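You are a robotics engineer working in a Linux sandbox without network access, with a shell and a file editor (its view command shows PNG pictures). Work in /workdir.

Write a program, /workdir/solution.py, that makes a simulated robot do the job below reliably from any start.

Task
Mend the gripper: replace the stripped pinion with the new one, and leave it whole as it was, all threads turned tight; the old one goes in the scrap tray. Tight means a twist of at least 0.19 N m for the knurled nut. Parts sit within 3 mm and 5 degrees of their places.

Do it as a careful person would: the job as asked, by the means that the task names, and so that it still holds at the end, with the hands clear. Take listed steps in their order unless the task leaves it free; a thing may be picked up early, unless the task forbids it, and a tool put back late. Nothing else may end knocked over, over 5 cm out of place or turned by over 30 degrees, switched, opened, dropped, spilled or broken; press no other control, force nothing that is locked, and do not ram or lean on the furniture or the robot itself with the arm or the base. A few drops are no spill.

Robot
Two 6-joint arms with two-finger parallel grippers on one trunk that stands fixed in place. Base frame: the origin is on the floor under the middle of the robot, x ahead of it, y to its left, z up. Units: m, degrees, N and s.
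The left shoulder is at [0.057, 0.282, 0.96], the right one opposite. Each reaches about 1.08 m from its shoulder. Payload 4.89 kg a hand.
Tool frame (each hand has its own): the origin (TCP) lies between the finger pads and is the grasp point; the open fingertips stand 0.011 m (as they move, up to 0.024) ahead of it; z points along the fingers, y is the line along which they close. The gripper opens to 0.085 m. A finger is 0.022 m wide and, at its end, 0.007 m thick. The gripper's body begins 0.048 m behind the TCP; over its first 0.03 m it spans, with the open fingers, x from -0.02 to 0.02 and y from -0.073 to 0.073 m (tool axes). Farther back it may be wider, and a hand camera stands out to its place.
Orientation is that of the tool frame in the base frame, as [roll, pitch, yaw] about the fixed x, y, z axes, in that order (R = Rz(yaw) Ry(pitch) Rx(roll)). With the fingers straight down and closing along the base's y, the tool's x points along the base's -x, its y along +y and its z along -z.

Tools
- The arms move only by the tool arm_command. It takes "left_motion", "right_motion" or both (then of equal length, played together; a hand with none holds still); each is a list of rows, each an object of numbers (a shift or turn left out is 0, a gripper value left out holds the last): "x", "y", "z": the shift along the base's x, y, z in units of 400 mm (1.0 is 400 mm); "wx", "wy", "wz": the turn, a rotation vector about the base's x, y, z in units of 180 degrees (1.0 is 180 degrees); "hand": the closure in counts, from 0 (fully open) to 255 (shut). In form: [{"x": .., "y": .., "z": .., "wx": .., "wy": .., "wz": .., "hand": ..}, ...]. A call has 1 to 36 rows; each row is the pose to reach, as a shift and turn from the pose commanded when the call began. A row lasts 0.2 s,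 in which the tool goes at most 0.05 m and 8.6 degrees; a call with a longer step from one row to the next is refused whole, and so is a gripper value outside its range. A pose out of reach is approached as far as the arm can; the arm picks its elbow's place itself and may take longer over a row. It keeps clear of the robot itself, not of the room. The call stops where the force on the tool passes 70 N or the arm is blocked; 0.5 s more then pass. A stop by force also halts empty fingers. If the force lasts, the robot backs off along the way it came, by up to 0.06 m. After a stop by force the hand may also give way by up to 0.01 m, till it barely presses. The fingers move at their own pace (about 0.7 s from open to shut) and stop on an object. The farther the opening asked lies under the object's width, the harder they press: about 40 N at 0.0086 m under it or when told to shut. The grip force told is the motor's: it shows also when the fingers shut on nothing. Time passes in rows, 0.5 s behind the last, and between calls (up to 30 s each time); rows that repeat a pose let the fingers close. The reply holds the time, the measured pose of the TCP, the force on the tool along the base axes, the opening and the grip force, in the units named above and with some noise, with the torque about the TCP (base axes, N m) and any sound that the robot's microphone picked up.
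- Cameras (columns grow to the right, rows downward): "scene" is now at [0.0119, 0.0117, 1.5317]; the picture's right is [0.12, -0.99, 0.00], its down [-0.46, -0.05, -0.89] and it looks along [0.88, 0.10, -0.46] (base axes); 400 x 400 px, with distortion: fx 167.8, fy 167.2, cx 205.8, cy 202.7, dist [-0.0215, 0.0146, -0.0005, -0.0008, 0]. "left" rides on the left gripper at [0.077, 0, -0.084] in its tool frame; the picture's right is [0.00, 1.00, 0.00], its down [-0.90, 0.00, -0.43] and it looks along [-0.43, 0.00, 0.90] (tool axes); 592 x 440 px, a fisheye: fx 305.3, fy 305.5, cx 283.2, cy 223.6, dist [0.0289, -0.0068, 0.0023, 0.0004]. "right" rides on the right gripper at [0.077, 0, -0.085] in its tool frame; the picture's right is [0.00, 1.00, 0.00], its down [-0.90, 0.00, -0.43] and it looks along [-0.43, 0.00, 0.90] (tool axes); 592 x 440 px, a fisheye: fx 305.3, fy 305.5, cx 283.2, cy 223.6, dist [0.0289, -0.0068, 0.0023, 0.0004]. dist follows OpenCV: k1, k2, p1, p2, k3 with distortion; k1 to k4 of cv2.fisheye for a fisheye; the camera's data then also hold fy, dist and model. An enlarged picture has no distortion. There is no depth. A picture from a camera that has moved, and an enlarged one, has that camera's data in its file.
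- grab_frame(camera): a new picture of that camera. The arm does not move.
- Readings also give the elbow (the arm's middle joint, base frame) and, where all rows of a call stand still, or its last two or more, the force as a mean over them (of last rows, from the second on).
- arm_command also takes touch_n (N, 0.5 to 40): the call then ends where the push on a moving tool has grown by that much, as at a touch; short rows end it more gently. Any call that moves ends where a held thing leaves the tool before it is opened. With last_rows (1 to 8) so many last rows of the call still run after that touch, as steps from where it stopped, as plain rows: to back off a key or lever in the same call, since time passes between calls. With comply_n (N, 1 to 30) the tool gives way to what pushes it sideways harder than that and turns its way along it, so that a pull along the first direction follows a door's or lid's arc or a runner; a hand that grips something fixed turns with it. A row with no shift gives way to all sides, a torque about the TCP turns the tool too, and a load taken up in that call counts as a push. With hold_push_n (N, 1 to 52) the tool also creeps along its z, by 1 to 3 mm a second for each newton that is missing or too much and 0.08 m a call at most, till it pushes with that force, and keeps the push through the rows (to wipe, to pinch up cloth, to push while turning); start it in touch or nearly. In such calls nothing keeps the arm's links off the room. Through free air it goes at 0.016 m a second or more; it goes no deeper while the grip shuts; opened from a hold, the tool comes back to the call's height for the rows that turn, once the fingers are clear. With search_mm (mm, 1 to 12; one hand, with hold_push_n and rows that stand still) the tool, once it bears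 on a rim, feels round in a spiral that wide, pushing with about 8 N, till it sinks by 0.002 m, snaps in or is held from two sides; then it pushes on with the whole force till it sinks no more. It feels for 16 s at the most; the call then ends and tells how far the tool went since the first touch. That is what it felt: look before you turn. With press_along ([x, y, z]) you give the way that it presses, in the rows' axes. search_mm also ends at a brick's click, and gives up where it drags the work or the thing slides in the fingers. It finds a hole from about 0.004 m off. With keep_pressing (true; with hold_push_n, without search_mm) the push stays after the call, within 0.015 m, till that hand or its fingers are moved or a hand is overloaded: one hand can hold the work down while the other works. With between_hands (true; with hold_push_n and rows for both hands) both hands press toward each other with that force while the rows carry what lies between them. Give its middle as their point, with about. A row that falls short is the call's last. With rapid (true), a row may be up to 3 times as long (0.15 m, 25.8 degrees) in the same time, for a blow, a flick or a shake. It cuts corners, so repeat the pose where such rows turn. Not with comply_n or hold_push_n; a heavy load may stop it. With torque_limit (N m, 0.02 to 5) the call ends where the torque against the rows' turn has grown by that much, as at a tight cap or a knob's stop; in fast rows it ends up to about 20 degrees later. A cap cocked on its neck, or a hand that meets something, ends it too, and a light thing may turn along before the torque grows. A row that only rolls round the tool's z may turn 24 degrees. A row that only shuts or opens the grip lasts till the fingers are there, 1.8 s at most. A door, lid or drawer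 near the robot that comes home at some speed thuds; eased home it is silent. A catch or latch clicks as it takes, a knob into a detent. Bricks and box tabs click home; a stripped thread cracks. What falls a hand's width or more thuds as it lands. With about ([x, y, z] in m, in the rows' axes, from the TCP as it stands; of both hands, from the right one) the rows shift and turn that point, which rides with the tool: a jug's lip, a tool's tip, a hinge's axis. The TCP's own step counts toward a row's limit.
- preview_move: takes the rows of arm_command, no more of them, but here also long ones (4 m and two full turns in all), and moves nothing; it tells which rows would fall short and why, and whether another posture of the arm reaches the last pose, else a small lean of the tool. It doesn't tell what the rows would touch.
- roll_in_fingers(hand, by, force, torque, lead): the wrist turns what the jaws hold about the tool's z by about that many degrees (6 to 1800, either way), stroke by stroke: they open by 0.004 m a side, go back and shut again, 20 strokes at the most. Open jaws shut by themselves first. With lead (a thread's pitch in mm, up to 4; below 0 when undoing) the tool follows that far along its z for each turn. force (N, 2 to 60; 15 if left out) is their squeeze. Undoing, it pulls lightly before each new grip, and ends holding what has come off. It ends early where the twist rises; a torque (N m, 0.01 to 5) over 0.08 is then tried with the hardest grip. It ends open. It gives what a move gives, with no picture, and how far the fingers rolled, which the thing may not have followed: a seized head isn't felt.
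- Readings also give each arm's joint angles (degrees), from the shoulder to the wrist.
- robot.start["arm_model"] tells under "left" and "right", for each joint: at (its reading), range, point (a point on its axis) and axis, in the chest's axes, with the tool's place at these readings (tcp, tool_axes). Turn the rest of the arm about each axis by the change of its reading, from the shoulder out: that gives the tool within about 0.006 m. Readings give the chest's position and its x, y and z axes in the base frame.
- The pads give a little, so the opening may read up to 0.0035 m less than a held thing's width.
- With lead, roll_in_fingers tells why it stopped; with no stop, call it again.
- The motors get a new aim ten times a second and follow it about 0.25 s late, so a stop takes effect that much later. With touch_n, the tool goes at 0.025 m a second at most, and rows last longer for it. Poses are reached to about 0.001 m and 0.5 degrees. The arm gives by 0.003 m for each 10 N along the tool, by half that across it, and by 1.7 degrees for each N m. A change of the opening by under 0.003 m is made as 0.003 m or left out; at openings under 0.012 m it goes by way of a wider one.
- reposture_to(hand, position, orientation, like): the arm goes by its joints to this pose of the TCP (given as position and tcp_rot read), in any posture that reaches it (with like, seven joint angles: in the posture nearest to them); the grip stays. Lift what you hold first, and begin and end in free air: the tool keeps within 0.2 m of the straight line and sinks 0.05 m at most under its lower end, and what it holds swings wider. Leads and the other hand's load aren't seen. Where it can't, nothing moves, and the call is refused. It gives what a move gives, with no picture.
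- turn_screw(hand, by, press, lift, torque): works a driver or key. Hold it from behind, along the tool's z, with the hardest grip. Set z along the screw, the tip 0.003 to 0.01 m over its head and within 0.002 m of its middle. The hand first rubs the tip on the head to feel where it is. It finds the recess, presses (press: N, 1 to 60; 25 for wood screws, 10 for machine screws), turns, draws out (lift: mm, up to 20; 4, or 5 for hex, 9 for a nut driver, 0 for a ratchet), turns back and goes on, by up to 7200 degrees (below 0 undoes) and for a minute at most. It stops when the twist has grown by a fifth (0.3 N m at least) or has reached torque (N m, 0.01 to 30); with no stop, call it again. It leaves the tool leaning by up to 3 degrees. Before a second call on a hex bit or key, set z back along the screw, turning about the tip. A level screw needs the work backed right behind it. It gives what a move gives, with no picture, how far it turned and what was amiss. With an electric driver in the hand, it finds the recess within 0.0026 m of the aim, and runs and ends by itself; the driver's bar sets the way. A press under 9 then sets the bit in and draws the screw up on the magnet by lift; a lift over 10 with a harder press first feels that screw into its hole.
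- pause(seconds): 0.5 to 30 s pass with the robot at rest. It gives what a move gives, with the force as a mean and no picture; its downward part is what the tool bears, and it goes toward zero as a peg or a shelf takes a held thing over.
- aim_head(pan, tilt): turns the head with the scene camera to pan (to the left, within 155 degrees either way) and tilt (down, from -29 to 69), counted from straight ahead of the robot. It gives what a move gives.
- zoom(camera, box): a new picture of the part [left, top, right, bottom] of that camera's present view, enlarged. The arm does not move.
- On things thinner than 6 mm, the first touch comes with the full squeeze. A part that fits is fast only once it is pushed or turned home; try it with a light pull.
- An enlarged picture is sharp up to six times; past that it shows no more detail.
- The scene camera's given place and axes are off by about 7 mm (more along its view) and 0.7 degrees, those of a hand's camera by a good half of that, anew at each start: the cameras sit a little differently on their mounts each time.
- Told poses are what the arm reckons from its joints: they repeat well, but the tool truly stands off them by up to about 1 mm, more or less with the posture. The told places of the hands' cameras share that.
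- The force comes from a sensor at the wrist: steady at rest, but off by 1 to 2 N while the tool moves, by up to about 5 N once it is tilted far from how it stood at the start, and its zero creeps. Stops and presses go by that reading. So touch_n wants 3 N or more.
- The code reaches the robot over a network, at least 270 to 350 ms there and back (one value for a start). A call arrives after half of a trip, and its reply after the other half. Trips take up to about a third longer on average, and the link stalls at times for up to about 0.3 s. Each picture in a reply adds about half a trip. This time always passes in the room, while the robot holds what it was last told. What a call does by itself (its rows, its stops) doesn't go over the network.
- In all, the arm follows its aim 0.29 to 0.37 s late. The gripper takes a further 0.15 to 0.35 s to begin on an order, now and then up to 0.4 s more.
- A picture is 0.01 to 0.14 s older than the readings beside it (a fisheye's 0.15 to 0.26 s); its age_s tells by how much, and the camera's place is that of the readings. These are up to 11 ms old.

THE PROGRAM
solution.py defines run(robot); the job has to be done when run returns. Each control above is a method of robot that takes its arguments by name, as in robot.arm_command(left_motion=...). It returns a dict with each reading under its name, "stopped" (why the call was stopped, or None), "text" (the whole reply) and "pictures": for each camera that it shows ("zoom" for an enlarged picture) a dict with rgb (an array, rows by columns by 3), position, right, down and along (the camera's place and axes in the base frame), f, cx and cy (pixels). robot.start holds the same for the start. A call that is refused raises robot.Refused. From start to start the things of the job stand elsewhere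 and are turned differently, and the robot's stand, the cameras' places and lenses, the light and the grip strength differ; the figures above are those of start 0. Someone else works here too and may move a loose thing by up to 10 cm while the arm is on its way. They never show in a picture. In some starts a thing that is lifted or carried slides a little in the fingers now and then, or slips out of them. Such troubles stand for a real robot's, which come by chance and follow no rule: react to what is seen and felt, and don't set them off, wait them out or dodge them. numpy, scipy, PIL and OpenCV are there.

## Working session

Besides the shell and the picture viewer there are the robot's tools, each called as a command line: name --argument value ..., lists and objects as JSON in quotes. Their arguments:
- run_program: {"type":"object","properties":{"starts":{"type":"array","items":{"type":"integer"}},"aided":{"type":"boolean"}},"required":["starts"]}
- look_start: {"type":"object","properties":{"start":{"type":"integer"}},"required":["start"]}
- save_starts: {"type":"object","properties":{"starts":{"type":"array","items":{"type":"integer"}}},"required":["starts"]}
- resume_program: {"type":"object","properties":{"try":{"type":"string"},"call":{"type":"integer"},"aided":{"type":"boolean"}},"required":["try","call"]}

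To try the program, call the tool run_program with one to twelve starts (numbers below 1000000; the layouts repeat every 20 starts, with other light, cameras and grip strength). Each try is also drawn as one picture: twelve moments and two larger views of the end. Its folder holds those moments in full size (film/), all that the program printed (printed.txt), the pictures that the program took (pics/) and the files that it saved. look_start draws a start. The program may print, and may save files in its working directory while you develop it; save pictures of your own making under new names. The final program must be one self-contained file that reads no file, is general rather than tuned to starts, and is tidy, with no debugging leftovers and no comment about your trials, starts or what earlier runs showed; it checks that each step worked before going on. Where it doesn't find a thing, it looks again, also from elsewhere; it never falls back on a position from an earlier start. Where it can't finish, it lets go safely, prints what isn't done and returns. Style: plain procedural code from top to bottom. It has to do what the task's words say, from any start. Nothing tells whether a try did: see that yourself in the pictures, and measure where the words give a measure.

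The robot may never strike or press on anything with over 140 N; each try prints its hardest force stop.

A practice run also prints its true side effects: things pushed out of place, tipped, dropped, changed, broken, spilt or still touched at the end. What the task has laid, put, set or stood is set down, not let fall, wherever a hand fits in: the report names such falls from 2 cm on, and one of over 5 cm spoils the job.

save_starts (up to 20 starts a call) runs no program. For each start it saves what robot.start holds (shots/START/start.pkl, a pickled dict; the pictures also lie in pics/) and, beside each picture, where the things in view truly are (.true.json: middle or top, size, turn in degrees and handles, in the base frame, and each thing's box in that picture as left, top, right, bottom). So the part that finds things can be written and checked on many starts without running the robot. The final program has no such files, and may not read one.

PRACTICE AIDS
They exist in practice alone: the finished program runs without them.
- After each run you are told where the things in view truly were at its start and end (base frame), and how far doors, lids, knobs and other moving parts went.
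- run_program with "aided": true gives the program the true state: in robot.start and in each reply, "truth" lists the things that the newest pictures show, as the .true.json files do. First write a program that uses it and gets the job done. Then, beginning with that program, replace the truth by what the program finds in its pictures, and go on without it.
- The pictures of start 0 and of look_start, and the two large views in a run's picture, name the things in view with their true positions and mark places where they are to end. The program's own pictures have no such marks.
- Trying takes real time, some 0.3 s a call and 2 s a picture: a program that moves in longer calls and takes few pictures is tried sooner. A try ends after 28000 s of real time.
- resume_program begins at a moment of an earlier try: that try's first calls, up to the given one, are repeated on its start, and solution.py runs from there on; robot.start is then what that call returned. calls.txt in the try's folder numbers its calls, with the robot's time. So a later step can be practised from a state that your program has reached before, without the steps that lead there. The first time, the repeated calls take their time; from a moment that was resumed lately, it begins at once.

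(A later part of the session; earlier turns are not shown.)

```bash
cd /workdir/dev/src; cat 1_head.py 2_*.py 3_*.py
```

```text
"""Mend the model gripper: take it apart, swap the stripped pinion for the spare and build it up again.

Lengths are in mm and angles in degrees. A pose is a place and a matrix whose columns are its axes.
The hand's pose is that of the point between its fingertips, with z pointing back along the fingers.
A part's pose is that of the middle of its underside.
"""
from itertools import product

import cv2
import numpy as np
from scipy.ndimage import gaussian_filter, maximum_filter
from scipy.spatial.transform import Rotation

UP = np.array([0.0, 0.0, 1.0])
LEVEL = np.eye(3)
FLIP = np.diag([-1.0, 1.0, -1.0])
HEADINGS = np.array(sorted(range(-180, 180, 15), key=abs))
FINGERTIP = 23.6
CAMERA_PLACE = np.array([-77.0, 0.0, 108.1])
CAMERA_AXES = np.array([[0.0, 1.0, 0.0], [0.9026, 0.0, 0.4305], [0.4305, 0.0, -0.9026]])
TABLE = 740.0   # the table's usual height; it is measured by touch
CLEAR = 135.0   # fingertips this far above the table pass over the model, with any part in them
STROKE = 336.0  # one sweep of the wrist
ARC = 12.0      # how far a deep grip on a nut can turn either way between the flanges
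PROBE = 5.5     # how far a part is lowered to try whether it goes on
TIGHT = 0.19    # N m
SURE = 0.2      # a part that scores this much has been recognised; half of it will do for want of a better find

job = {}


class Mishap(Exception):
    """A step went wrong in a way that another attempt may put right."""


# ---------------------------------------------------------------- geometry

def turn(vector):
    return Rotation.from_rotvec(vector, degrees=True).as_matrix()


def rz(angle):
    return turn([0, 0, angle])


def ry(angle):
    return turn([0, angle, 0])


def yaw_of(axes):
    return np.degrees(np.arctan2(axes[1, 0] - axes[0, 1], axes[0, 0] + axes[1, 1]))


def tilt_of(axes):
    return np.degrees(np.arccos(np.clip(axes[2, 2], -1, 1)))


def wrap(angle, period=360):
    return (angle + period / 2) % period - period / 2


def grid(xs, ys, z=0.0):
    x, y = np.meshgrid(xs, ys, indexing="ij")
    return np.stack([x, y, np.full(x.shape, float(z))], axis=-1)


def ring(radius, z, x=0.0, wall=False, count=40):
    """Edge samples of a level circle. A sample is a point, the edge's direction and the way it faces."""
    angles = np.linspace(0, 2 * np.pi, count, endpoint=False)
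    out = np.c_[np.cos(angles), np.sin(angles), 0 * angles]
    return np.stack([radius * out + [x, 0, z], np.cross(UP, out), out if wall else 0 * out + UP], axis=1)


def line(start, end, count, facing=UP):
    way = np.subtract(end, start)
    share = (np.arange(count)[:, None] + 0.5) / count
    return np.stack([start + share * way, 0 * share + way / np.linalg.norm(way), 0 * share + facing], axis=1)


def put(edges, place, axes=LEVEL):
    moved = edges @ axes.T
    moved[:, 0] += place
    return moved


def around(pieces, times):
    return np.concatenate([put(piece, 0, rz(360 * k / times)) for k in range(times) for piece in pieces])


# ---------------------------------------------------------------- the model gripper's parts

NUT = np.concatenate([ring(12.25, 14), ring(12.16, 5.75, wall=True), ring(3.3, 13.8, count=16)])
COLLAR = np.concatenate([ring(7.47, 9.85), ring(7.47, 0, wall=True), ring(4.0, 10.2, count=20)])
TEETH = around([line((12.2, s * 1.75, 9.8), (15.2, s * 1.2, 9.2), 3, (0.9, 0, 0.45)) for s in (-1, 1)]
               + [line((13, s * 1.72, 0.6), (15.4, s * 0.7, 0.6), 2, (1, 0, -0.2)) for s in (-1, 1)], 14)
PINION = np.concatenate([ring(8.95, 20.85), ring(4.0, 21, count=20), ring(9, 10, wall=True), TEETH])
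PLATE = around([ring(3.8, 6, count=7), line((-24.5, 16, 13.1), (24.5, 16, 13.1), 16),
                line((-24.5, 13.55, 13.1), (24.5, 13.55, 13.1), 16), line((27, 16, 6), (52, 16, 6), 8),
                line((27, -16, 6), (52, -16, 6), 8), line((51.9, -16, 0.7), (51.9, 16, 0.7), 12, (1, 0, 0)),
                line((-52, 16, 0.7), (52, 16, 0.7), 30, (0, 1, 0))], 2)
BRACKET = np.concatenate([PLATE, around([ring(3.8, 6, 41, count=16), line((51.9, -16, 6), (51.9, 16, 6), 12)], 2)])
WHOLE = np.concatenate([put(PLATE, 77 * UP), around([put(NUT, (41, 0, 83))], 2)])
BLOCK = around([line((55.05, -62, 16.5), (55.05, 62, 16.5), 24), line((-52, 65.3, 16.5), (52, 65.3, 16.5), 20),
                line((30.3, -58, 51.3), (30.3, 58, 51.3), 16), line((-28, 61.8, 51.3), (28, 61.8, 51.3), 10),
                line((24.4, -26, 54.9), (24.4, 34, 54.9), 20), ring(2.95, 82, count=7)], 2)
POSTS = around([ring(7.04, 77.1, 41)], 2)

# Boxes that the block fills, each as its lowest and its highest corner; the other half is the same, turned round.
HALF_BLOCK = np.array([[(0, -65, 0), (55, 65, 17)], [(0, -62, 42), (30, 62, 52)], [(30, -12, 0), (52, 12, 24)],
                       [(34, -7, 0), (48, 7, 77)], [(38, -3, 77), (44, 3, 92)], [(-10, 39, 52), (8, 50, 112)]], float)
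BLOCK_BOXES = np.concatenate([HALF_BLOCK, np.sort(HALF_BLOCK * [-1, -1, 1], axis=1)])

# seat: the part's place on the block. peg: the height at which it comes free. grip: the fingertips' height on it.
PARTS = {
    "near nut": dict(shape=NUT, seat=(-41, 0, 83), peg=91.5, size=(25, 25, 14), width=24.6, grip=5.5, colour="black"),
    "far nut": dict(shape=NUT, seat=(41, 0, 83), peg=91.5, size=(25, 25, 14), width=24.6, grip=5.5, colour="black"),
    "bracket": dict(shape=BRACKET, seat=(0, 0, 77), peg=91.5, size=(104, 32, 13), width=31.8, grip=2.5, colour="gold"),
    "collar": dict(shape=COLLAR, seat=(0, 0, 65.8), peg=83, size=(15, 15, 10), width=14.4, grip=2.5, colour="gold"),
    "old pinion": dict(shape=PINION, seat=(0, 0, 44.7), peg=83, size=(31, 31, 21), width=17.3, grip=13, colour="brown"),
    "new pinion": dict(shape=PINION, seat=(0, 0, 44.7), peg=83, size=(31, 31, 21), width=17.3, grip=13, colour="ivory"),
}
# The round parts as stacks of drums, each with radius, bottom and top, and their bores' radii.
DRUMS = {"nut": ([(12.25, 5.75, 14), (7.2, 0, 5.75)], 3.3), "collar": ([(7.47, 0, 10)], 4),
         "pinion": ([(11.5, 0, 10), (9, 10, 21)], 3.5)}
GEAR = around([line((12, s * 1.75, z), (15.4, s * 0.7, z), 1) for s in (-1, 1) for z in (0.4, 9.6)]
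              + [line((15.8, s * 0.5, 1), (15.8, s * 0.5, 9), 2) for s in (-1, 1)], 14)
PARKING = {"near nut": (-94, -45), "far nut": (-94, 5), "collar": (-94, 52), "bracket": (-75, 100),
           "old pinion": (-94, -45), "new pinion": (-94, -45)}
TOOTH = 360 / 14
RACK_TOP = 55
THREAD_START = 89

# Tones relative to the table's, as middle and spread of log red/green, log blue/green and log brightness.
COLOURS = {
    "table": ((0, 0, -0.15), (0.11, 0.13, 0.55)),
    "black": ((0.1, -0.03, -1.25), (0.2, 0.2, 0.45)),
    "gold": ((0.4, -1.15, -0.5), (0.25, 0.45, 0.8)),
    "brown": ((0.4, -0.55, -0.7), (0.18, 0.22, 0.7)),
    "ivory": ((0.11, -0.14, 0.05), (0.08, 0.09, 0.8)),
    "red": ((1.15, -0.2, -0.6), (0.45, 0.3, 0.8)),
    "green": ((-0.55, -0.55, -0.7), (0.35, 0.3, 0.9)),
}

# ---------------------------------------------------------------- pictures

def mounted(view, mount):
    """The view as seen by a hand camera that is shifted, tilted and scaled by mount from its drawing."""
    return dict(view, eye=view["tip"] + view["hand"] @ (CAMERA_PLACE + mount[:3]),
                axes=CAMERA_AXES @ turn([*mount[3:5], 0]) @ view["hand"].T, f=view["told f"] * (1 + mount[5] / 100))


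def pixels(view, points):
    local = (points - view["eye"]) @ view["axes"].T
    return local[..., :2] / np.maximum(local[..., 2:], 1) * view["f"] + view["centre"]


def on_plane(view, pixel, point, normal=UP):
    way = np.append((pixel - view["centre"]) / view["f"], 1) @ view["axes"]
    return view["eye"] + way * ((point - view["eye"]) @ normal) / (way @ normal)


def sample(image, spots):
    return cv2.remap(image, spots.astype(np.float32), None, cv2.INTER_LINEAR)


def blurred(view):
    if "blurred" not in view["cache"]:
        view["cache"]["blurred"] = cv2.GaussianBlur(view["rgb"].astype(np.float32), (0, 0), 1.4)
    return view["cache"]["blurred"]


def grain(view, sigma):
    """Directions of the picture's edges as doubled-angle vectors, of length near 1 on any clear edge."""
    if sigma not in view["cache"]:
        image = blurred(view)
        gx, gy = cv2.Sobel(image, -1, 1, 0, scale=0.125), cv2.Sobel(image, -1, 0, 1, scale=0.125)
        field = np.dstack([(gx * gx - gy * gy).sum(2), 2 * (gx * gy).sum(2)])
        power = (gx * gx + gy * gy).sum(2)
        noise = 4 * np.median(power) + 0.5 + image.mean(2) / 30
        field /= (np.sqrt(power * cv2.dilate(power, np.ones((5, 5)))) + noise)[..., None]
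        view["cache"][sigma] = cv2.GaussianBlur(field, (0, 0), sigma)
    return view["cache"][sigma]


def behind_hand(view, points):
    """Which points the fingers, or the part that they hold, hide from the hand's camera."""
    eye, local = (view["eye"] - view["tip"]) @ view["hand"], (points - view["tip"]) @ view["hand"]
    z = local[:, 2]
    x, y, _ = (eye + (local - eye) * eye[2] / (eye[2] - np.minimum(z, 0))[:, None]).T
    gap = np.abs(y) - view["width"] / 2
    fingers = (z < 0) & (x > -12) & (gap > -0.5) & (gap < 14 + np.clip(x, 0, 30))
    return fingers | (z < -20) & (x > -view["load"][0]) & (np.abs(y) < view["load"][1])


def trace(view, edges):
    """Where edge samples fall in a picture: pixels, normals, which of them can be seen, and pixels per mm."""
    spots, ahead = pixels(view, np.array([edges[:, 0], edges[:, 0] + 0.1 * edges[:, 1]]))
    normals = (ahead - spots) @ [[0, 1], [-1, 0]]
    normals /= np.linalg.norm(normals, axis=1, keepdims=True) + 1e-9
    sight = view["eye"] - edges[:, 0]
    distance = np.linalg.norm(sight, axis=1)
    inside = ((spots > 4) & (spots < np.array(view["rgb"].shape[1::-1]) - 5)).all(1)
    seen = inside & ((edges[:, 2] * sight).sum(1) > 0.15 * distance) & ~behind_hand(view, edges[:, 0])
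    return spots, normals, seen, view["f"] / np.median(distance)


def agreement(view, edges, shifts, blur):
    """How well the picture's edges run along a shape's, for each of some shifts in pixels."""
    spots, normals, seen, scale = trace(view, edges)
    if seen.sum() < 8:
        return np.zeros(len(shifts))
    field = sample(grain(view, max(round(blur * scale), 1)), shifts[:, None] + spots[seen])
    x, y = normals[seen].T
    return field.reshape(len(shifts), -1) @ np.c_[x * x - y * y, 2 * x * y].ravel().astype(np.float32) / seen.sum()


def slide(view, edges, radius):
    """Slide a shape's outline over the picture; returns the best score and the shift in pixels."""
    step = np.clip(radius / 16, 0.3, 1.2)
    steps = np.arange(-radius, radius + step / 2, step) * trace(view, edges)[3]
    shifts = grid(steps, steps)[..., :2].reshape(-1, 2)
    scores = agreement(view, edges, shifts, 0.6 * step)
    return scores.max(), shifts[scores.argmax()]


def match(view, edges, reach):
    """The picture's edge across each sample (pixel, normal in mm per pixel, weight) and the share that agree."""
    spots, normals, seen, scale = trace(view, edges)
    span = max(int(reach * scale), 3)
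    steps = np.arange(-span - 2, span + 3)
    colours = sample(blurred(view), spots[:, None] + steps[:, None] * normals[:, None])
    before, after = colours[:, :-2], colours[:, 2:]
    strength = np.linalg.norm(after - before, axis=2) / np.sqrt((after + before).mean(2) / 50 + 0.4)
    a, b, c = strength[:, :-2], strength[:, 1:-1], strength[:, 2:]
    merit = ((b >= a) & (b >= c)) * np.minimum(b, 8) * (1 - 0.7 * np.abs(steps[2:-2]) / span)
    best = np.arange(len(spots)), merit.argmax(1)
    offsets = (steps[2:-2] + np.clip(0.5 * (a - c) / np.minimum(a - 2 * b + c, -1e-6), -1, 1))[best]
    weights = seen * (merit[best] > 0) * np.clip((b[best] - 0.7) / 2, 0, 1)
    agree = ((weights > 0.2) & (np.abs(offsets) < max(0.25 * scale, 1.2))).sum() / max(seen.sum(), 20)
    return spots + offsets[:, None] * normals, normals / scale, weights, agree


def misses(pairs, found):
    return np.concatenate([((pixels(view, edges[:, 0]) - spots) * normals).sum(1)
                           for (view, edges), (spots, normals, _, _) in zip(pairs, found)])


def fit(scene, start, spread):
    """Fit the unknowns of scene(unknowns) -> [(view, edges)]; returns them and the share of edges that agree."""
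    unknowns, spread = np.array(start, float), np.array(spread, float)
    for reach in (1.2, 0.8, 0.5, 0.5):
        found = [match(view, edges, reach) for view, edges in scene(unknowns)]
        weights = np.concatenate([entry[2] for entry in found]) ** 2
        errors = misses(scene(unknowns), found)
        slopes = np.array([misses(scene(unknowns + 0.01 * nudge), found) - errors for nudge in np.diag(spread)]) * 100
        step = np.zeros(len(spread))
        for _ in range(8):
            weighted = slopes * weights / ((reach / 4) ** 2 + (errors + step @ slopes) ** 2)
            gradient = weighted @ errors + (unknowns - start) / spread
            step = -np.linalg.solve(weighted @ slopes.T + np.eye(len(spread)), gradient)
        unknowns = unknowns + step * spread
    return unknowns, np.mean([match(view, edges, 0.5)[3] for view, edges in scene(unknowns)])


def spot(view, shape, poses, radius):
    """The best of several guessed poses, each slid in its own level by up to radius; returns score, place and axes."""
    results = []
    for place, axes in poses:
        edges = put(shape, place, axes)
        score, shift = slide(view, edges, radius)
        middle = edges[:, 0].mean(0)
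        results.append((score, place + on_plane(view, pixels(view, middle) + shift, middle, axes[:, 2]) - middle, axes))
    return max(results, key=lambda result: result[0])


def locate(view, shape, poses, radius, sink=0.0001, tilt=0.0001):
    """Spot a shape and fit its pose, with some freedom along its z and round its y; returns place, axes and quality."""
    _, place, axes = spot(view, shape, poses, radius)

    def pose(x):
        return place + axes @ x[:3], axes @ ry(x[3]) @ rz(x[4])

    unknowns, quality = fit(lambda x: [(view, put(shape, *pose(x)))], np.zeros(5), [1, 1, sink, tilt, 1])
    return (*pose(unknowns), quality)


def outline(name, view, middle, axes):
    """The edges of a part in any attitude, as far as the part itself doesn't hide them from the view."""
    place = middle - PARTS[name]["size"][2] / 2 * axes[:, 2]
    if name == "bracket":
        return put(BRACKET[::2], place, axes)
    drums, bore = DRUMS[name.split()[-1]]
    sight = (view["eye"] - middle) @ axes / np.linalg.norm(view["eye"] - middle)
    side = np.cross(UP, sight) / np.hypot(*sight[:2])
    edges = [ring(bore, z, count=12) for z in (0, PARTS[name]["size"][2])] + [GEAR] * ("pinion" in name)
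    for radius, bottom, top in drums:
        edges += [ring(radius, z, count=int(2.5 * radius)) for z in (bottom, top)]
        edges += [line(out * side + bottom * UP, out * side + top * UP, 5) for out in (-radius, radius)]
    edges = np.concatenate(edges)
    x, y, z = (edges[:, None, 0] + np.arange(1, 25, 1.5)[:, None] * sight).T
    hidden = sum((np.hypot(x, y) < radius - 0.1) & (z > bottom + 0.4) & (z < top - 0.4)
                 for radius, bottom, top in drums)
    edges[:, 2] = np.outer(~hidden.any(0), sight)
    return put(edges, place, axes)


def best_poses(views, name, poses, floor, step, count):
    """Shift each guessed pose of a part through space to suit all views; returns score, middle and axes, best first."""
    steps = step * np.arange(-count, count + 1)
    offsets = np.concatenate([grid(steps, steps, 2 * z).reshape(-1, 3) for z in steps])
    results = []
    for middle, axes in poses:
        scores = np.zeros(len(offsets))
        for view in views:
            edges = outline(name, view, middle, axes)
            scores += agreement(view, edges, pixels(view, middle + offsets) - pixels(view, middle), 0.6 * step)
        scores[edges[:, 0, 2].min() + offsets[:, 2] < floor - 1.5 - step] = -1
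        results.append((scores.max() / len(views), middle + offsets[scores.argmax()], axes))
    return sorted(results, key=lambda result: -result[0])


def any_pose(views, name, near, floor):
    """The pose of a part that lies in any attitude near a point and above a floor; returns score, middle and axes."""
    if name == "bracket":
        attitudes = [rz(yaw) @ ry(pitch) @ turn([bank, 0, 0])
                     for yaw in range(-90, 90, 5) for pitch in range(-45, 46, 15) for bank in range(-40, 41, 20)]
    else:
        attitudes = [rz(yaw) @ ry(tilt) @ rz(spin) for tilt in range(0, 91 if name == "collar" else 181, 15)
                     for yaw in np.arange(0, 360, 15 / max(np.sin(np.radians(tilt)), 0.01))
                     for spin in (np.arange(0, TOOTH, 9) if "pinion" in name else [0])]
    results = best_poses(views, name, [(near, axes) for axes in attitudes], floor, 2.8 if name == "bracket" else 1.4, 6)
    for keep, size, step in ((30, 5, 0.9), (12, 3, 0.6), (6, 1.5, 0.4)):
        nudges = [turn(size * way) for way in (0 * UP, *LEVEL, *-LEVEL)]
        results = [best_poses(views, name, [(middle, axes @ nudge) for nudge in nudges], floor, step, 2)[0]
                   for _, middle, axes in results[:keep]]
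        results.sort(key=lambda result: -result[0])
    return results[0]
```

```bash
cd /workdir/dev/src; cat 4_*.py 5_*.py
```

```text
# ---------------------------------------------------------------- moving the working hand

def reading(name):
    return np.array(job["reply"][job["hand"] + "_" + name])


def measured_pose():
    axes = Rotation.from_euler("xyz", reading("tcp_rot"), degrees=True).as_matrix() @ FLIP
    return 1000 * reading("position") - FINGERTIP * axes[:, 2], axes


def opening():
    return 1000 * float(reading("grip_width"))


def wrist_angle():
    """The last joint's angle, signed so that it grows as the hand turns anticlockwise seen from above."""
    return job["side"] * reading("joint angles")[6]


def call(control, **arguments):
    try:
        return getattr(job["robot"], control)(**arguments)
    except job["robot"].Refused as refusal:
        raise Mishap(f"the robot refused a call ({refusal})") from refusal


def use_hand(side):
    job["side"], job["hand"] = side, "left" if side > 0 else "right"
    job["tip"], job["axes"] = measured_pose()


def play(rows, **limits):
    """Run rows of (fingertip place, turn since the call began, opening); returns whether a limit ended them."""
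    motion = []
    for tip, spin, width in rows:
        axes = turn(spin) @ job["axes"]
        shift = tip - job["tip"] + FINGERTIP * (axes[:, 2] - job["axes"][:, 2])
        row = dict(zip(("x", "y", "z", "wx", "wy", "wz"), np.r_[shift / 400, spin / 180].tolist()))
        if width is not None:
            row["hand"] = int(np.clip(round((87.2 - width) / 0.3466), 0, 255))
        motion.append(row)
    job["reply"] = call("arm_command", **{job["hand"] + "_motion": motion}, **limits)
    stopped = job["reply"]["stopped"]
    short = np.linalg.norm(measured_pose()[0] - tip) > 8
    job["tip"], job["axes"] = measured_pose() if stopped or short else (tip, axes)
    if job["held"] and (opening() < job["least"] - 0.5 or "left the tool" in (stopped or "")):
        name = let_go()
        raise Mishap(f"the {name} slipped out of the fingers")
    if stopped and not limits or short and not stopped:
        raise Mishap(stopped or "the arm fell short of its aim")
    return bool(stopped)


def shares(count, hold):
    count = int(np.clip(np.ceil(count), 1, 32))
    return [k / count for k in range(1, count + 1)] + [1.0] * hold


def roll(angle, rise=0.0, before=None, after=None, step=23.5, hold=0, **limits):
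    """Turn the hand anticlockwise about its own axis, with the fingers set to an opening before and after."""
    axis = job["axes"][:, 2]
    rows = [(job["tip"] + share * rise * axis, share * angle * axis, None) for share in shares(abs(angle) / step, hold)]
    if before is not None:
        rows.insert(0, (job["tip"], 0 * axis, before))
    if after is not None:
        rows.append((*rows[-1][:2], after))
    return play(rows, **limits)


def move(tip, axes=None, width=None, step=40, hold=0, **limits):
    """Move the fingertips in a straight line, turning the hand the way that keeps the wrist within its range."""
    spin = np.zeros(3)
    if axes is not None:
        heading = wrist_angle() - job["side"] * reading("joint angles")[0]
        swing = yaw_of(axes) - heading - wrap(yaw_of(job["axes"]) - heading)
        if abs(swing) > 110:
            roll(swing)
        spin = Rotation.from_matrix(axes @ job["axes"].T).as_rotvec(degrees=True)
    way = tip - job["tip"]
    count = max(np.linalg.norm(way) / step, np.linalg.norm(spin) / 8)
    return play([(job["tip"] + share * way, share * spin, width) for share in shares(count, hold)], **limits)


def set_fingers(width, hold=0):
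    play([(job["tip"], np.zeros(3), width)] * (1 + hold))


def from_shoulder(place):
    return np.array([place[0] - 60, place[1] - 420 * job["side"], place[2] - 960])


def bearing(place):
    x, y, _ = from_shoulder(place)
    return np.degrees(np.arctan2(y, x))


def reaches(tip, axes):
    """Whether the arm takes this pose with its elbow still a little bent."""
    wrist = from_shoulder(tip + (FINGERTIP + 242) * axes[:, 2])
    angle = np.arctan2(wrist[1], wrist[0]) + job["side"] * np.arcsin(134 / np.hypot(*wrist[:2]))
    ahead = np.array([np.cos(angle), np.sin(angle), 0])
    link = np.cross(axes[:, 2], np.cross(UP, ahead))
    wrist = wrist + 100 * link / np.linalg.norm(link)
    return (wrist @ ahead) ** 2 + wrist[2] ** 2 < 425 ** 2 + 392 ** 2 + 2 * 425 * 392 * np.cos(np.radians(14))


def leaning(tip, axes):
    """The axes, leant towards the shoulder by as little as lets the arm reach tip."""
    pivot = rz(bearing(tip))[:, 1]
    for lean in np.arange(0, 45, 0.5):
        if reaches(tip, turn(-lean * pivot) @ axes):
            return turn(-lean * pivot) @ axes
    raise Mishap("a place is out of reach")


def at_height(place, height):
    return np.array([place[0], place[1], job["table"] + height])


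def rise():
    if job["tip"][2] < job["table"] + CLEAR - 1:
        tip = at_height(job["tip"], CLEAR)
        move(tip, None if reaches(tip, job["axes"]) else leaning(tip, job["axes"]), step=30)
    if tilt_of(job["axes"]) > 20:
        move(job["tip"], leaning(job["tip"], rz(yaw_of(job["axes"]))))


def travel(tip, axes, width=None):
    """Go to a pose by way of a height at which the hand and its load clear the model, and come to rest there."""
    rise()
    if tip[2] < job["table"] + CLEAR - 1:
        above = at_height(tip, CLEAR)
        move(above, leaning(above, axes), width)
    move(tip, leaning(tip, axes), width, hold=1)


def step_aside():
    rise()
    move(np.array([450.0, 480.0 * job["side"], job["table"] + 340]), LEVEL, hold=1)


# ---------------------------------------------------------------- finding things

def zoom(camera, middle, half):
    left, top = int(middle[0] - half), int(middle[1] - half)
    box = [left, top, left + int(2 * half), top + int(2 * half)]
    picture = call("zoom", camera=camera, box=box)["pictures"]["zoom"]
    tip, axes = measured_pose()
    return {"rgb": picture["rgb"], "cache": {}, "told f": picture["f"], "f": picture["f"],
            "centre": np.array([picture["cx"], picture["cy"]]), "eye": 1000 * np.array(picture["position"]),
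            "axes": np.array([picture["right"], picture["down"], picture["along"]]),
            "tip": tip, "hand": axes, "width": opening(),
            "load": np.array(PARTS[job["held"]]["size"]) / 2 + 3 if job["held"] else (0, 0)}


def look(point, radius):
    """An enlarged picture, from the working hand's camera, of what lies within about radius of a point."""
    tip, axes = measured_pose()
    sight = CAMERA_AXES @ ((point - tip) @ axes - CAMERA_PLACE - job["mount"][:3])
    aside = np.hypot(*sight[:2]) + 1e-6
    camera = job["robot"].start["pictures"][job["hand"]]
    size = np.array(camera["rgb"].shape[1::-1])
    middle = [camera["cx"], camera["cy"]] + camera["f"] * np.arctan2(aside, sight[2]) * sight[:2] / aside
    half = np.clip(camera["f"] * radius / np.linalg.norm(sight), 49, size.min() / 2 - 1)
    return mounted(zoom(job["hand"], np.clip(middle, half, size - half), half), job["mount"])


def tones(view, points):
    """Log red/green, log blue/green and log brightness of the picture at a grid of points; nan where unseen."""
    rgb = sample(blurred(view), pixels(view, points))
    hidden = (rgb.sum(2) == 0) | behind_hand(view, points.reshape(-1, 3)).reshape(points.shape[:2])
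    logs = np.log(np.dstack([rgb, rgb.mean(2)]) + 6)
    return np.where(hidden[..., None], np.nan, logs[..., [0, 2, 3]] - logs[..., [1]] * [1, 1, 0])


def likeness(view, points, colour):
    """How well the picture shows a colour at a grid of points: 1 at best, 0.5 at the edge of its range."""
    middle, spread = COLOURS[colour]
    distance = (((tones(view, points) - job["table tone"] - middle) / spread) ** 2).sum(2)
    return np.nan_to_num(1 / (1 + distance ** 2 / 2))


def on_model(points):
    place, axes = job["model"]
    return place + np.asarray(points, float) @ axes.T


def part_box(name, place):
    half = np.array(PARTS[name]["size"]) * [0.5, 0.5, 0]
    return np.array([place - half, place + half + PARTS[name]["size"][2] * UP])


def model_boxes(without=None):
    fitted = [part_box(name, PARTS[name]["seat"]) for name in job["fitted"] if name != without]
    return np.array([*BLOCK_BOXES, *fitted])


def model_shape(view, place, axes, extra=()):
    """The model's edges as it is built up now, less those that it hides from this view."""
    edges = [BLOCK, *extra] + [put(NUT, PARTS[name]["seat"]) for name in job["fitted"] if "nut" in name]
    edges = np.concatenate(edges if "bracket" in job["fitted"] else edges + [POSTS])
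    eye = (view["eye"] - place) @ axes
    crossings = (model_boxes()[:, :, None] - edges[:, 0]) / (eye - edges[:, 0] + 1e-9)
    enter, leave = crossings.min(1).max(2), crossings.max(1).min(2)
    return edges[~((enter < leave) & (enter * np.linalg.norm(eye) > 2)).any(0)]


def scan_for_model(view, places, yaws, radius):
    """The likeliest rough poses of the model near some places, the best first, each as score, place and axes."""
    extra = [put(PLATE, 77 * UP)] if "bracket" in job["fitted"] else []
    results = [spot(view, model_shape(view, place, LEVEL, extra)[::2], [(place, rz(yaw)) for yaw in yaws], radius)
               for place in places]
    return sorted(results, key=lambda result: -result[0])


def head_guesses():
    """Rough places of the model, as the head's camera sees it from one direction after another."""
    camera = job["robot"].start["pictures"]["scene"]
    for pan, tilt in ((0, 42), (0, 47), (20, 42), (-20, 42)):
        call("aim_head", pan=pan, tilt=tilt)
        view = zoom("scene", (camera["cx"], camera["cy"]), 0.37 * camera["f"])
        middle = on_plane(view, np.array(view["rgb"].shape[1::-1]) / 2, job["table"] * UP)
        places = middle + grid(np.arange(-200, 151, 50), np.arange(-250, 251, 50)).reshape(-1, 3)
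        for score, place, axes in scan_for_model(view, places, (-15, 0, 15), 28):
            red, blue, _ = tones(view, place + grid((-10, 0, 10), (-8, 0, 8), 83) @ axes.T).mean((0, 1))
            if score > 0.2 and red > 0.1 and blue < -0.5:
                yield place
                break


def see_model(view, place, axes, radius):
    """Fit the model near a pose and, if it is there, remember that pose."""
    poses = [(place, axes @ rz(yaw)) for yaw in (-2, -1, 0, 1, 2)]
    place, axes, quality = locate(view, model_shape(view, place, axes), poses, radius)
    if quality > 0.5:
        job["model"] = place, axes
    return quality > 0.5


def overview(place):
    travel(at_height(place, 230) - [50, 0, 0], LEVEL)
    return look(at_height(place, 40), 1000)


def view_model(tip_on_model, yaw, tilt=LEVEL):
    """Hover over a point of the model, turned by yaw against it, and measure afresh where the model stands."""
    for attempt in range(3):
        travel(at_height(on_model(tip_on_model), CLEAR), job["model"][1] @ rz(yaw) @ tilt)
        if see_model(look(on_model(50 * UP), 85), *job["model"], 5 + 10 * attempt):
            return
        place, axes = job["model"]
        places = place + grid(np.arange(-120, 121, 40), np.arange(-120, 121, 40)).reshape(-1, 3)
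        score, place, axes = scan_for_model(overview(place), places, yaw_of(axes) + np.arange(-30, 31, 5), 22)[0]
        if score > 0.2:
            job["model"] = place, axes
    raise Mishap("the model can't be made out")


def hand_points(width):
    """Points on the undersides of the fingers, their linkage, the gripper's body and its camera."""
    finger = [grid(np.linspace(-reach, reach, 5), width / 2 + np.linspace(0, out, count), z)
              for reach, out, count, z in ((11, 7, 2, 0), (11, 13, 3, 6), (14, 15, 4, 30), (18, 35, 6, 40))]
    body = [grid(np.linspace(-20, 20, 7), np.linspace(0, 73, 12), 70),
            grid(np.linspace(-100, 38, 20), np.linspace(0, 30, 5), 92)]
    half = np.concatenate([points.reshape(-1, 3) for points in finger + body])
    return np.concatenate([half, half * [1, -1, 1]])


def clearance(tip, axes, width, name):
    """The hand's least distance from the model and from the loose parts other than the named one."""
    points = tip + hand_points(width) @ axes.T
    groups = [(*job["model"], model_boxes(name))]
    groups += [(*pose, part_box(other, 0 * UP)[None]) for other, pose in job["loose"].items() if other != name]
    gaps = []
    for place, frame, boxes in groups:
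        local = ((points - place) @ frame)[:, None]
        outside = np.maximum(boxes[:, 0] - local, local - boxes[:, 1])
        gaps.append((np.linalg.norm(np.maximum(outside, 0), axis=2) + np.minimum(outside.max(2), 0)).min())
    return min(gaps)


def free_spots(view, colour, wish, width, stretch=0, yaw=0, height=0):
    """Places on a surface of one colour with room for a disc that is stretched along yaw, the nearest to wish first."""
    points = on_model(grid(np.arange(-220, 81, 2), np.arange(-330, 331, 2), height))
    free = cv2.medianBlur((likeness(view, points, colour) > 0.3).astype(np.uint8), 5)
    for place in job["blocked"] + [place for place, _ in job["loose"].values()]:
        free[np.linalg.norm(points - place, axis=2) < 17] = 0
    steps = np.arange(-80, 81, 2)
    x, y, _ = np.moveaxis(grid(steps, steps) @ rz(yaw), 2, 0)
    footprint = np.hypot(np.maximum(np.abs(x) - stretch / 2, 0), y) <= width / 2
    places = points[cv2.erode(free, footprint.astype(np.uint8), borderValue=0) > 0]
    return places[np.argsort(np.linalg.norm(places - wish, axis=1))]


def patches(views, name, near):
    """Points on the table or the model where most views show the part's colour and size, the likeliest first."""
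    length, width, height = PARTS[name]["size"]
    xs, ys = np.arange(-220, 141, 2), np.arange(-480, 481, 2)
    layers = np.array([grid(xs, ys, height / 2 + z) for z in range(0, 91, 10)])
    merit = np.zeros(layers.shape[:3], np.float32)
    for k, layer in enumerate(layers):
        like = np.median([likeness(view, on_model(layer), PARTS[name]["colour"]) for view in views], axis=0)
        merit[k] = gaussian_filter(like, (length + width) / 16) - 1.5 * gaussian_filter(like, (length + width) / 4)
    merit[1:] *= (np.abs(layers[1:, ..., :2]) < np.array([45, 55]) + length / 2).all(3)
    peaks = (merit == maximum_filter(merit, (7, 11, 11))) & (merit > 0.06)
    points = on_model(layers[peaks])
    ranks = np.linalg.norm((points - near)[:, :2], axis=1) / 1000 - merit[peaks]
    if name not in job["loose"]:  # the spare is looked for in its tray first
        ranks -= [any(lies_in(view, point, "green") for view in views) for point in points]
    return [point for point in points[np.argsort(ranks)] if not taken(name, point)]


def lies_in(view, place, tray_colour):
    return likeness(view, at_height(place, 4) + ring(22, 0)[None, :, 0], tray_colour).mean() > 0.25


def judge(views, name, near):
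    """The part's likeliest pose near a point, scored by both its edges and its colour."""
    score, middle, axes = any_pose(views, name, near, job["table"] + floor_under(views[1], near))
    inside = [middle + 0.75 * (outline(name, view, middle, axes)[None, :, 0] - middle) for view in views]
    colour = np.mean([likeness(view, points, PARTS[name]["colour"]).mean() for view, points in zip(views, inside)])
    if name == "bracket" and tilt_of(axes) < 8 and abs(middle[2] - job["table"] - 13.5) < 2.5:
        middle, axes = middle - 7 * UP, axes @ FLIP  # its plate is this high only when it stands on its flanges
    return score * colour, middle, axes


def floor_under(view, place):
    """The height of what a part stands on: a tray's floor or the table."""
    return 4 if lies_in(view, place, "red") or lies_in(view, place, "green") else 0
```

```bash
cd /workdir/dev/src; cat 6_*.py
```

```text
# ---------------------------------------------------------------- picking up and putting down

def seat_of(name):
    return on_model(PARTS[name]["seat"]), job["model"][1]


def held_pose():
    offset, axes = job["grasp"]
    return job["tip"] + job["axes"] @ offset, job["axes"] @ axes


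def hand_for(place, axes):
    """The hand's pose that brings the held part to a pose."""
    hand = axes @ job["grasp"][1].T
    return place - hand @ job["grasp"][0], hand


def grasp_tilt():
    """The lean of the hand that keeps the held part level."""
    return rz(yaw_of(job["grasp"][1])) @ job["grasp"][1].T


def let_go():
    """Note that the held part is now loose, where the hand had it; returns its name."""
    name, job["held"] = job["held"], None
    job["loose"][name] = held_pose()
    return name


def spins(name):
    """The turns that have to be tried to recognise a part."""
    return {"bracket": np.arange(-90, 90, 2), "pinion": np.arange(-12, 13, 3)}.get(name.split()[-1], [0])


def usable(name, holds):
    """The holds that the arm reaches with the hand clear of known things, the roomy ones first and no two alike.

    A hold is the hand's place and axes and the width of what it grips.
    """
    rooms = [(clearance(tip, hand, width + 11, name), tip, hand, width) for tip, hand, width in holds
             if -160 <= yaw_of(hand) * job["side"] <= 130 and reaches(tip, hand)]
    chosen = []
    for room, tip, hand, width in sorted(rooms, key=lambda entry: -min(entry[0] // 2, 2)):
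        if room > 0 and all(np.linalg.norm((tip - other)[:2]) > 4 or abs(hand[:, 1] @ axes[:, 1]) < 0.9
                            for other, axes, _ in chosen):
            chosen.append((tip, hand, width))
    if not chosen:
        raise Mishap(f"there is no room to grip the {name}")
    return chosen


def slides(name):
    """How far beside its middle a part may be gripped when something is in the way."""
    return (0, 36, -36) if name == "bracket" else (0, 5, -5)


def grips(name, place, axes):
    """The holds on an upright part, leaning as far as the errand needs."""
    part = PARTS[name]
    tip = place + part["grip"] * UP
    goals = [tip + 15 * UP] + [at_height(seat_of(name)[0], part["peg"] + part["grip"] + 6)] * (name != "old pinion")
    lean = max(tilt_of(leaning(goal, LEVEL)) for goal in goals)
    offsets = [((slide_by, 0, 0), part["width"]) for slide_by in slides(name)]
    if name == "bracket":  # close to a wall it is pinched by its free flange; turning it end for end comes last
        offsets[1:1] = [((0, aside, 5), 2.5) for aside in (14.8, -14.8)]
        choices = [(yaw_of(axes) + yaw, *offset) for yaw in (0, 180) for offset in offsets]
    else:
        heading = bearing(tip) if lean > 0.1 else yaw_of(job["model"][1])
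        choices = [(heading + yaw, *offset) for offset in offsets for yaw in HEADINGS]
    holds = []
    for yaw, offset, width in choices:
        hand = rz(yaw) @ ry(-lean * np.sign(np.cos(np.radians(yaw - bearing(tip)))))
        holds.append((tip + rz(yaw) @ offset + 11 * abs(hand[2, 0]) * UP, hand, width))
    return usable(name, holds)


def has_colour(view, name, place):
    top = place + ring(0.38 * PARTS[name]["width"], PARTS[name]["size"][2] * (name != "bracket"))[None, :, 0]
    return likeness(view, top, PARTS[name]["colour"]).mean() > 0.12


def taken(name, point):
    """Whether another part of the same colour is known to lie at a point."""
    poses = {**{other: seat_of(other) for other in job["fitted"]}, **job["loose"]}
    for other, (place, axes) in poses.items():
        if other != name and PARTS[other]["colour"] == PARTS[name]["colour"]:
            size = np.array(PARTS[other]["size"])
            if (np.abs((point - place) @ axes - size * UP / 2) < size / 2 + [4, 4, 14]).all():
                return True
    return False


def inspect(name, place, axes):
    """Look from close by for the part standing near a place on the table, and note its pose if it is there."""
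    part = PARTS[name]
    tip, hand, _ = grips(name, place, axes)[0]
    travel(at_height(tip, CLEAR), hand, part["width"] + 11)
    if clearance(tip + 40 * UP, hand, 50, name) > 5:
        move(tip + 40 * UP, hand, step=10, hold=1, touch_n=8)
    view = look(place + part["size"][2] / 2 * UP, part["size"][0] / 2 + 28)
    place = at_height(place, floor_under(view, place))
    poses = [(place, rz(yaw_of(axes) + spin)) for spin in spins(name)]
    place, axes, quality = locate(view, part["shape"], poses, 16)
    if quality < 0.6 or not has_colour(view, name, place) or taken(name, place + 6 * UP):
        return False
    job["loose"][name] = place, axes
    return True


def seat_yaw(name):
    """The hand's heading against the model at which it fits between the posts and the jaws."""
    return -90 * job["side"] if name == "collar" or "pinion" in name else 0


def seen_on_peg(name):
    """Look from above whether the part is on its peg, and note it as fitted or as loose there if it is."""
    part = PARTS[name]
    job["loose"].pop(name, None)
    job["fitted"].add(name)
    view_model(part["seat"], seat_yaw(name))
    job["fitted"].discard(name)
    seat, axes = job["loose"][name] = seat_of(name)
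    view = look(seat + 12 * UP, part["size"][0] / 2 + 18)
    turns = spins(name) if "pinion" in name else (-1, 0, 1)
    poses = [(seat + height * UP, axes @ rz(spin)) for height in np.arange(0, 14, 1.5) for spin in turns]
    place, axes, quality = locate(view, part["shape"], poses, 1.2)
    if quality < 0.5 or not has_colour(view, name, place):
        return False
    job["loose"][name] = np.r_[seat[:2], place[2]], axes
    if place[2] < seat[2] + 4 or "nut" in name:
        del job["loose"][name]
        job["fitted"].add(name)
    return True


def squeeze(name, width, slack=0):
    """Shut the fingers on a part that may be narrower by slack; returns whether nothing else is between them."""
    job["width"], job["least"] = width, width - slack - 2.5
    set_fingers(job["least"] - 3, hold=1)
    if opening() < job["least"]:
        raise Mishap(f"the fingers missed the {name}")
    return opening() < width + 2


def straddle(name, holds, slack=0):
    """Grip a part by the first of some holds at which the fingers meet nothing else."""
    for count, (tip, hand, width) in enumerate(holds[:9]):
        if count or np.linalg.norm((tip - job["tip"])[:2]) > 25 or abs(yaw_of(hand @ job["axes"].T)) > 20:
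            travel(at_height(tip, CLEAR), hand, width + 11)
        if not move(tip + 22 * UP, hand, width + 11, step=10, touch_n=8):
            move(tip, step=5, hold=1, touch_n=7)
        if job["tip"][2] < tip[2] + 2:
            if squeeze(name, width, slack):
                return
            set_fingers(width + 11)
    raise Mishap(f"something keeps the fingers from the {name}")


def pick_up(name):
    """Grip a part that is on the model or stands where it was last seen, and lift it clear."""
    part = PARTS[name]
    if name in job["fitted"]:
        view_model(part["seat"], seat_yaw(name))
        place, axes = job["loose"][name] = seat_of(name)
        job["fitted"].discard(name)
        straddle(name, [(place + part["grip"] * UP, axes @ rz(seat_yaw(name)), part["width"])])
    else:
        place, axes = job["loose"][name]
        straddle(name, grips(name, place, axes), slack=4 * (name == "bracket"))
    off_centre = np.linalg.norm((job["tip"] - place)[:2])
    take_hold(name, place, axes if name in ("bracket", "new pinion") else rz(yaw_of(job["axes"])))
    if off_centre > 10:
        raise Mishap(f"the {name} lay hemmed in and could only be gripped off its middle")


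def take_hold(name, place, axes):
    """Note that the fingers now hold a part that has this pose, and lift it clear."""
    job["grasp"] = (place - job["tip"]) @ job["axes"], job["axes"].T @ axes
    job["held"] = name
    job["loose"].pop(name, None)
    job["fitted"].discard(name)
    lift()


def lift():
    """Draw the held part straight up, gently for as long as it may be on a peg, and let it go if it is stuck."""
    place = held_pose()[0]
    if place[2] > job["table"] + 30:
        free = job["table"] + PARTS[job["held"]]["peg"] + 3 - place[2]
        start = job["tip"]
        if move(start + max(free, 8) * UP, step=4, touch_n=9):
            move(start, step=3, touch_n=15)
            raise Mishap(f"the {let_go()} is stuck")
    rise()


def check_grasp():
    """Measure how the held part lies in the fingers; returns whether that is near enough to how it was gripped."""
    name, part = job["held"], PARTS[job["held"]]
    view = look(held_pose()[0] + part["size"][2] / 2 * UP, part["size"][0] / 2 + 12)
    offset, relative = job["grasp"]
    place, axes = view["tip"] + view["hand"] @ offset, view["hand"] @ relative
    if name == "bracket":  # it alone is long enough to show how far it has slid down
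        poses = [(place - sunk * UP, axes @ rz(spin)) for sunk in range(7) for spin in (-1, 0, 1)]
        seen, seen_axes, quality = locate(view, BRACKET, poses, 2, sink=1, tilt=2)
    else:
        poses = [(place, axes @ rz(spin)) for spin in spins(name)]
        seen, seen_axes, quality = locate(view, part["shape"], poses, 4, tilt=2)
    if quality < 0.5 or np.linalg.norm((seen - place)[:2]) > 2 or tilt_of(axes.T @ seen_axes) > 5:
        return False
    spin = yaw_of(axes.T @ seen_axes) * (name in ("bracket", "new pinion"))
    job["grasp"] = offset + (seen - place) * [0.5, 0.5, 1] @ view["hand"], relative @ rz(spin)
    return True


def set_down(place, hand):
    """Lower the held part till it rests on the surface at a place, let go and withdraw."""
    name = job["held"]
    tip = place - hand @ job["grasp"][0]
    travel(at_height(tip, CLEAR), hand)
    if not move(tip + 4 * UP, hand, step=10, touch_n=5):
        move(tip - 5 * UP, step=1.5, hold=1, touch_n=3)
    if job["tip"][2] > tip[2] + 8:
        job["blocked"].append(place)
        raise Mishap(f"something lies where the {name} was to go")
    let_go()
    job["loose"][name] = place, rz(yaw_of(job["loose"][name][1]))
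    set_fingers(job["width"] + 11)
    move(job["tip"] + (70 if tilt_of(hand) > 45 else 25) * hand[:, 2], step=12)


def park(name):
    """Put the held part down on a free piece of table in front of the model."""
    wish = on_model([*PARKING[name], 0])
    tilt = grasp_tilt()
    steep = tilt_of(tilt) > 15
    above = at_height(on_model([-60, PARKING[name][1] / 2, 0]), CLEAR + 40 * steep)
    travel(above, job["model"][1] @ (LEVEL if steep else tilt))
    view = look(wish, 1000)
    if steep and tilt[0, 2] > 0:  # these headings keep the forearm off the table
        yaws = (-150,) if name == "bracket" else (-150, 120)
    else:
        yaws = (0, -90, 90) if name == "bracket" else (0,)
    stretch = 68 * (name == "bracket")
    for spare, yaw in product((40, 30, 20), job["side"] * np.array(yaws)):
        hand = job["model"][1] @ rz(yaw) @ tilt
        for place in free_spots(view, "table", wish, PARTS[name]["size"][1] + spare, stretch, yaw)[:600:3]:
            tip = place - hand @ job["grasp"][0]
            if reaches(tip, hand) and clearance(tip, hand, job["width"] + 11, name) > spare / 4:
                return set_down(place, hand)
    raise Mishap(f"there is no free place for the {name}")


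def seen_in_scrap(name):
    place, axes = job["loose"][name]
    return inspect(name, place, axes) and lies_in(look(place, 45), job["loose"][name][0], "red")


def scrap(name):
    """Set the held part down in the red tray and see that it lies there."""
    for shift in (130, -130, 0):
        travel(at_height(on_model([-50, shift, 0]), CLEAR + 40), LEVEL)
        places = free_spots(look(on_model([0, 1.4 * shift, 0]), 1000), "red", on_model([-100, 0, 0]), 66, height=4)
        if len(places):
            place = (places[0] + places.mean(0)) / 2
            set_down(place, leaning(place + 35 * UP, rz(bearing(place))))
            if not seen_in_scrap(name):
                raise Mishap(f"the {name} doesn't lie in the scrap tray")
            return
    raise Mishap("the scrap tray can't be found")


# ---------------------------------------------------------------- parts that have fallen or been moved

def examine(name, near):
    """Look at a point from three sides for the part in any attitude; returns a score, its middle and its axes."""
    above = at_height(near, CLEAR + 10)
    above[0] = min(above[0], job["model"][0][0] + 40)  # the leaflet stands behind the model
    views = []
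    for yaw in (-90, 0, 90):
        travel(above, job["model"][1] @ rz(yaw * job["side"]), 60)
        views.append(look(near, PARTS[name]["size"][0] / 2 + 22))
    score, middle, axes = judge(views, name, near)
    vain_tries = sum(np.linalg.norm(middle - point) < 10 for point in job["tried"])
    return 0 if taken(name, middle) else score * 0.7 ** vain_tries, middle, axes


def righting(name, axes, hand):
    """The hand's tilt that would level a part gripped like this, and the nearest to it that the table allows."""
    top = axes[:, 2] @ hand
    wanted = wrap(np.degrees(np.arctan2(-top[0], top[2])) - 60) + 60
    return wanted, np.clip(wanted, -30, 75 if name == "bracket" else 55)


def askew_grips(name, middle, axes):
    """The holds on a part in any attitude, those from which it can be righted best first."""
    waist = middle + {"nut": 3, "pinion": -5.5}.get(name.split()[-1], 0) * axes[:, 2]
    if name == "bracket":
        yaws = np.degrees(np.arctan2(-axes[0, 1], axes[1, 1])) + np.array([0, 180])
    elif 20 < tilt_of(axes) < 160:
        yaws = np.degrees(np.arctan2(axes[1, 2], axes[0, 2])) + np.array([0, 180])
    else:
        yaws = bearing(middle) + HEADINGS
    hands = [rz(yaw) @ ry(lean) for lean in (0, -30, 25) for yaw in yaws]
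    hands.sort(key=lambda hand: abs(np.subtract(*righting(name, axes, hand))) // 20)
    holds = []
    for depth, slide_by, hand in product((6, 2), slides(name), hands):
        tip = waist - depth * hand[:, 2] + (slide_by + 14 * hand[2, 0] * (waist[2] < job["table"] + 6)) * hand[:, 0]
        tip[2] = max(tip[2], job["table"] + 2 + 11 * abs(hand[2, 0]))
        holds.append((tip, hand, PARTS[name]["size"][1]))
    return usable(name, holds)


def stand_up(name, middle, axes):
    """Move a part that lies askew or on the model to the table, as upright as one tilt of the hand gets it.

    A bracket that lies on its back is stood on one end, past the vertical, so that it tips over the right way up.
    """
    size = np.array(PARTS[name]["size"])
    job["tried"].append(middle)
    straddle(name, askew_grips(name, middle, axes), slack=size[1] / 4)
    job["tried"].pop()
    frame = job["axes"] @ ry(-righting(name, axes, job["axes"])[1])
    hand = job["tip"] + hand_points(opening()) @ job["axes"].T
    below = min(((hand - middle) @ frame[:, 2]).min(), -np.abs(frame[:, 2] @ axes) @ size / 2)
    ahead = 40 * (name == "bracket" and tilt_of(axes) > 120)
    take_hold(name, middle + frame @ [ahead, 0, below], frame)
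    park(name)


def search(name):
    """Look for the part round the model and then to either side of it; returns its middle and axes."""
    last = job["loose"].get(name, job["model"])[0]
    best = [0]
    for shifts in ((-120, 0, 120), (-200, -260, -320), (200, 260, 320)):
        views = [overview(on_model((-20, shift, 0))) for shift in shifts]
        for point in patches(views, name, last)[:4]:
            best = max(best, examine(name, point), key=lambda result: result[0])
            if best[0] > SURE:
                return best[1:]
    if best[0] < SURE / 2:
        raise Mishap(f"the {name} can't be found")
    return best[1:]


def find(name):
    """Find a loose part where it was last, on its peg or anywhere else, and stand it up if need be."""
    if name in job["loose"]:
        last, axes = job["loose"][name]
        if last[2] < job["table"] + 30:
            if inspect(name, last, axes):
                return
        elif np.linalg.norm((last - seat_of(name)[0])[:2]) < 25 and seen_on_peg(name):
            return
    for _ in range(5):
        middle, axes = search(name)
        place = middle - PARTS[name]["size"][2] / 2 * UP
        if tilt_of(axes) < 15 and place[2] < job["table"] + 9:
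            if axes[:, 0] @ job["loose"].get(name, job["model"])[1][:, 0] < 0:
                axes = axes @ rz(180)  # its ends look alike, so it is taken to point as it did before
            if inspect(name, place, axes):
                return
            score, middle, axes = examine(name, middle)
            if score < SURE / 2:
                continue
        stand_up(name, middle, axes)
    raise Mishap(f"the {name} can't be stood upright")


# ---------------------------------------------------------------- fitting parts onto the block

def probe(place, axes):
    """Lower the held part slowly to a pose from just above it; returns how far short of it the part is held up."""
    tip, hand = hand_for(place, axes)
    tip = tip - [0.7, 0.7, 0] * (measured_pose()[0] - job["tip"])  # the arm tends to miss its aim the same way again
    move(tip + PROBE * UP, hand)
    move(tip, step=2, hold=2)
    return measured_pose()[0][2] - tip[2]


def line_up(name, yaw):
    """Hover over the part's seat and measure the block and the grasp; returns the axes that the part is to have."""
    view_model(PARTS[name]["seat"], yaw, grasp_tilt())
    if not check_grasp() and job["attempt"] < 4:  # the last attempts go by feel alone
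        raise Mishap(f"the {name} has shifted in the fingers")
    period = {"bracket": 180, "new pinion": TOOTH}.get(name, 1)
    return job["model"][1] @ rz(period * round((yaw + yaw_of(job["grasp"][1])) / period))


def onto_peg(name, axes):
    """Feel the held part onto its peg, trying to either side if it doesn't sink; returns the place that let it on."""
    seat, peg = seat_of(name)[0], PARTS[name]["peg"]
    move(*hand_for(at_height(seat, peg + 10), axes), step=20)
    move(*hand_for(at_height(seat, peg + 3), axes), step=3, hold=1, touch_n=5)
    for x, y in ((0, 0), (1.3, 0), (-1.3, 0), (0, 1.3), (0, -1.3), (2.6, 0), (-2.6, 0)):
        place = at_height(seat + rz(yaw_of(job["axes"])) @ [x, y, 0], peg + 2 - PROBE)
        if probe(place, axes) < 2.2:
            return place
        move(job["tip"] + PROBE * UP)
    raise Mishap(f"the {name} doesn't go onto its peg")


def mesh_with_racks(place, axes):
    """Try the pinion on the racks, a little turned or shifted, till its teeth go between theirs.

    If the racks stand so that it can't take both, it is rocked on them, which draws them into step.
    """
    move(*hand_for(at_height(place, RACK_TOP + 3), axes), step=4, hold=1, touch_n=7)
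    place = at_height(place, RACK_TOP + 2 - PROBE)
    for aside, spin in [*product((0, 0.5, -0.5), (0, 2, -2, 4, -4)), *product([0], (6, -6, 8, -8, 10, -10, 12, -12))]:
        if probe(place + aside * job["model"][1][:, 1], axes @ rz(spin)) < 1.8:
            return
        move(job["tip"] + PROBE * UP)
    for swing in (5, 10, 15, 15):
        probe(place, axes)
        turns = np.r_[swing * np.sin(np.linspace(0, 2 * np.pi, 31)), 0, 0]
        play([(hand_for(place, axes @ rz(spin))[0], spin * UP, None) for spin in turns])
        if measured_pose()[0][2] < job["tip"][2] + 1.8:
            return
    raise Mishap("the pinion doesn't mesh with the racks")


def restore_jaws(name):
    """Turn the seated pinion square if meshing has left it turned, which puts the racks back where they stood."""
    part = PARTS[name]
    for _ in range(3):
        seat, axes = seat_of(name)
        poses = [(seat, axes @ rz(spin)) for spin in spins(name)]
        _, seen, quality = locate(look(seat + 12 * UP, 34), PINION, poses, 1.2)
        error = wrap(yaw_of(axes.T @ seen), TOOTH)
        if quality < 0.5 or abs(error) < 4:
            return
        straddle(name, [(seat + part["grip"] * UP, axes @ rz(seat_yaw(name) + error / 2), part["width"])])
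        roll(-error, step=3, hold=1, after=part["width"] + 11)
        view_model(part["seat"], seat_yaw(name))


def fit_part(name):
    """Slide the held pinion, collar or bracket down to its seat, let go and see that it sits there."""
    part = PARTS[name]
    axes = line_up(name, seat_yaw(name))
    place = onto_peg(name, axes)
    if name == "new pinion":
        mesh_with_racks(place, axes)
    home = job["tip"] + (seat_of(name)[0] - held_pose()[0])[2] * UP
    move(home + 2 * UP, step=3, touch_n=8)
    move(home - 1.5 * UP, step=2, hold=2)
    if measured_pose()[0][2] > home[2] + 2.5:
        raise Mishap(f"the {name} doesn't go home")
    let_go()
    set_fingers(part["width"] + 11)
    if not (seen_on_peg(name) and name in job["fitted"]):
        raise Mishap(f"the {name} doesn't sit in its place")
    if name == "new pinion":
        restore_jaws(name)
```

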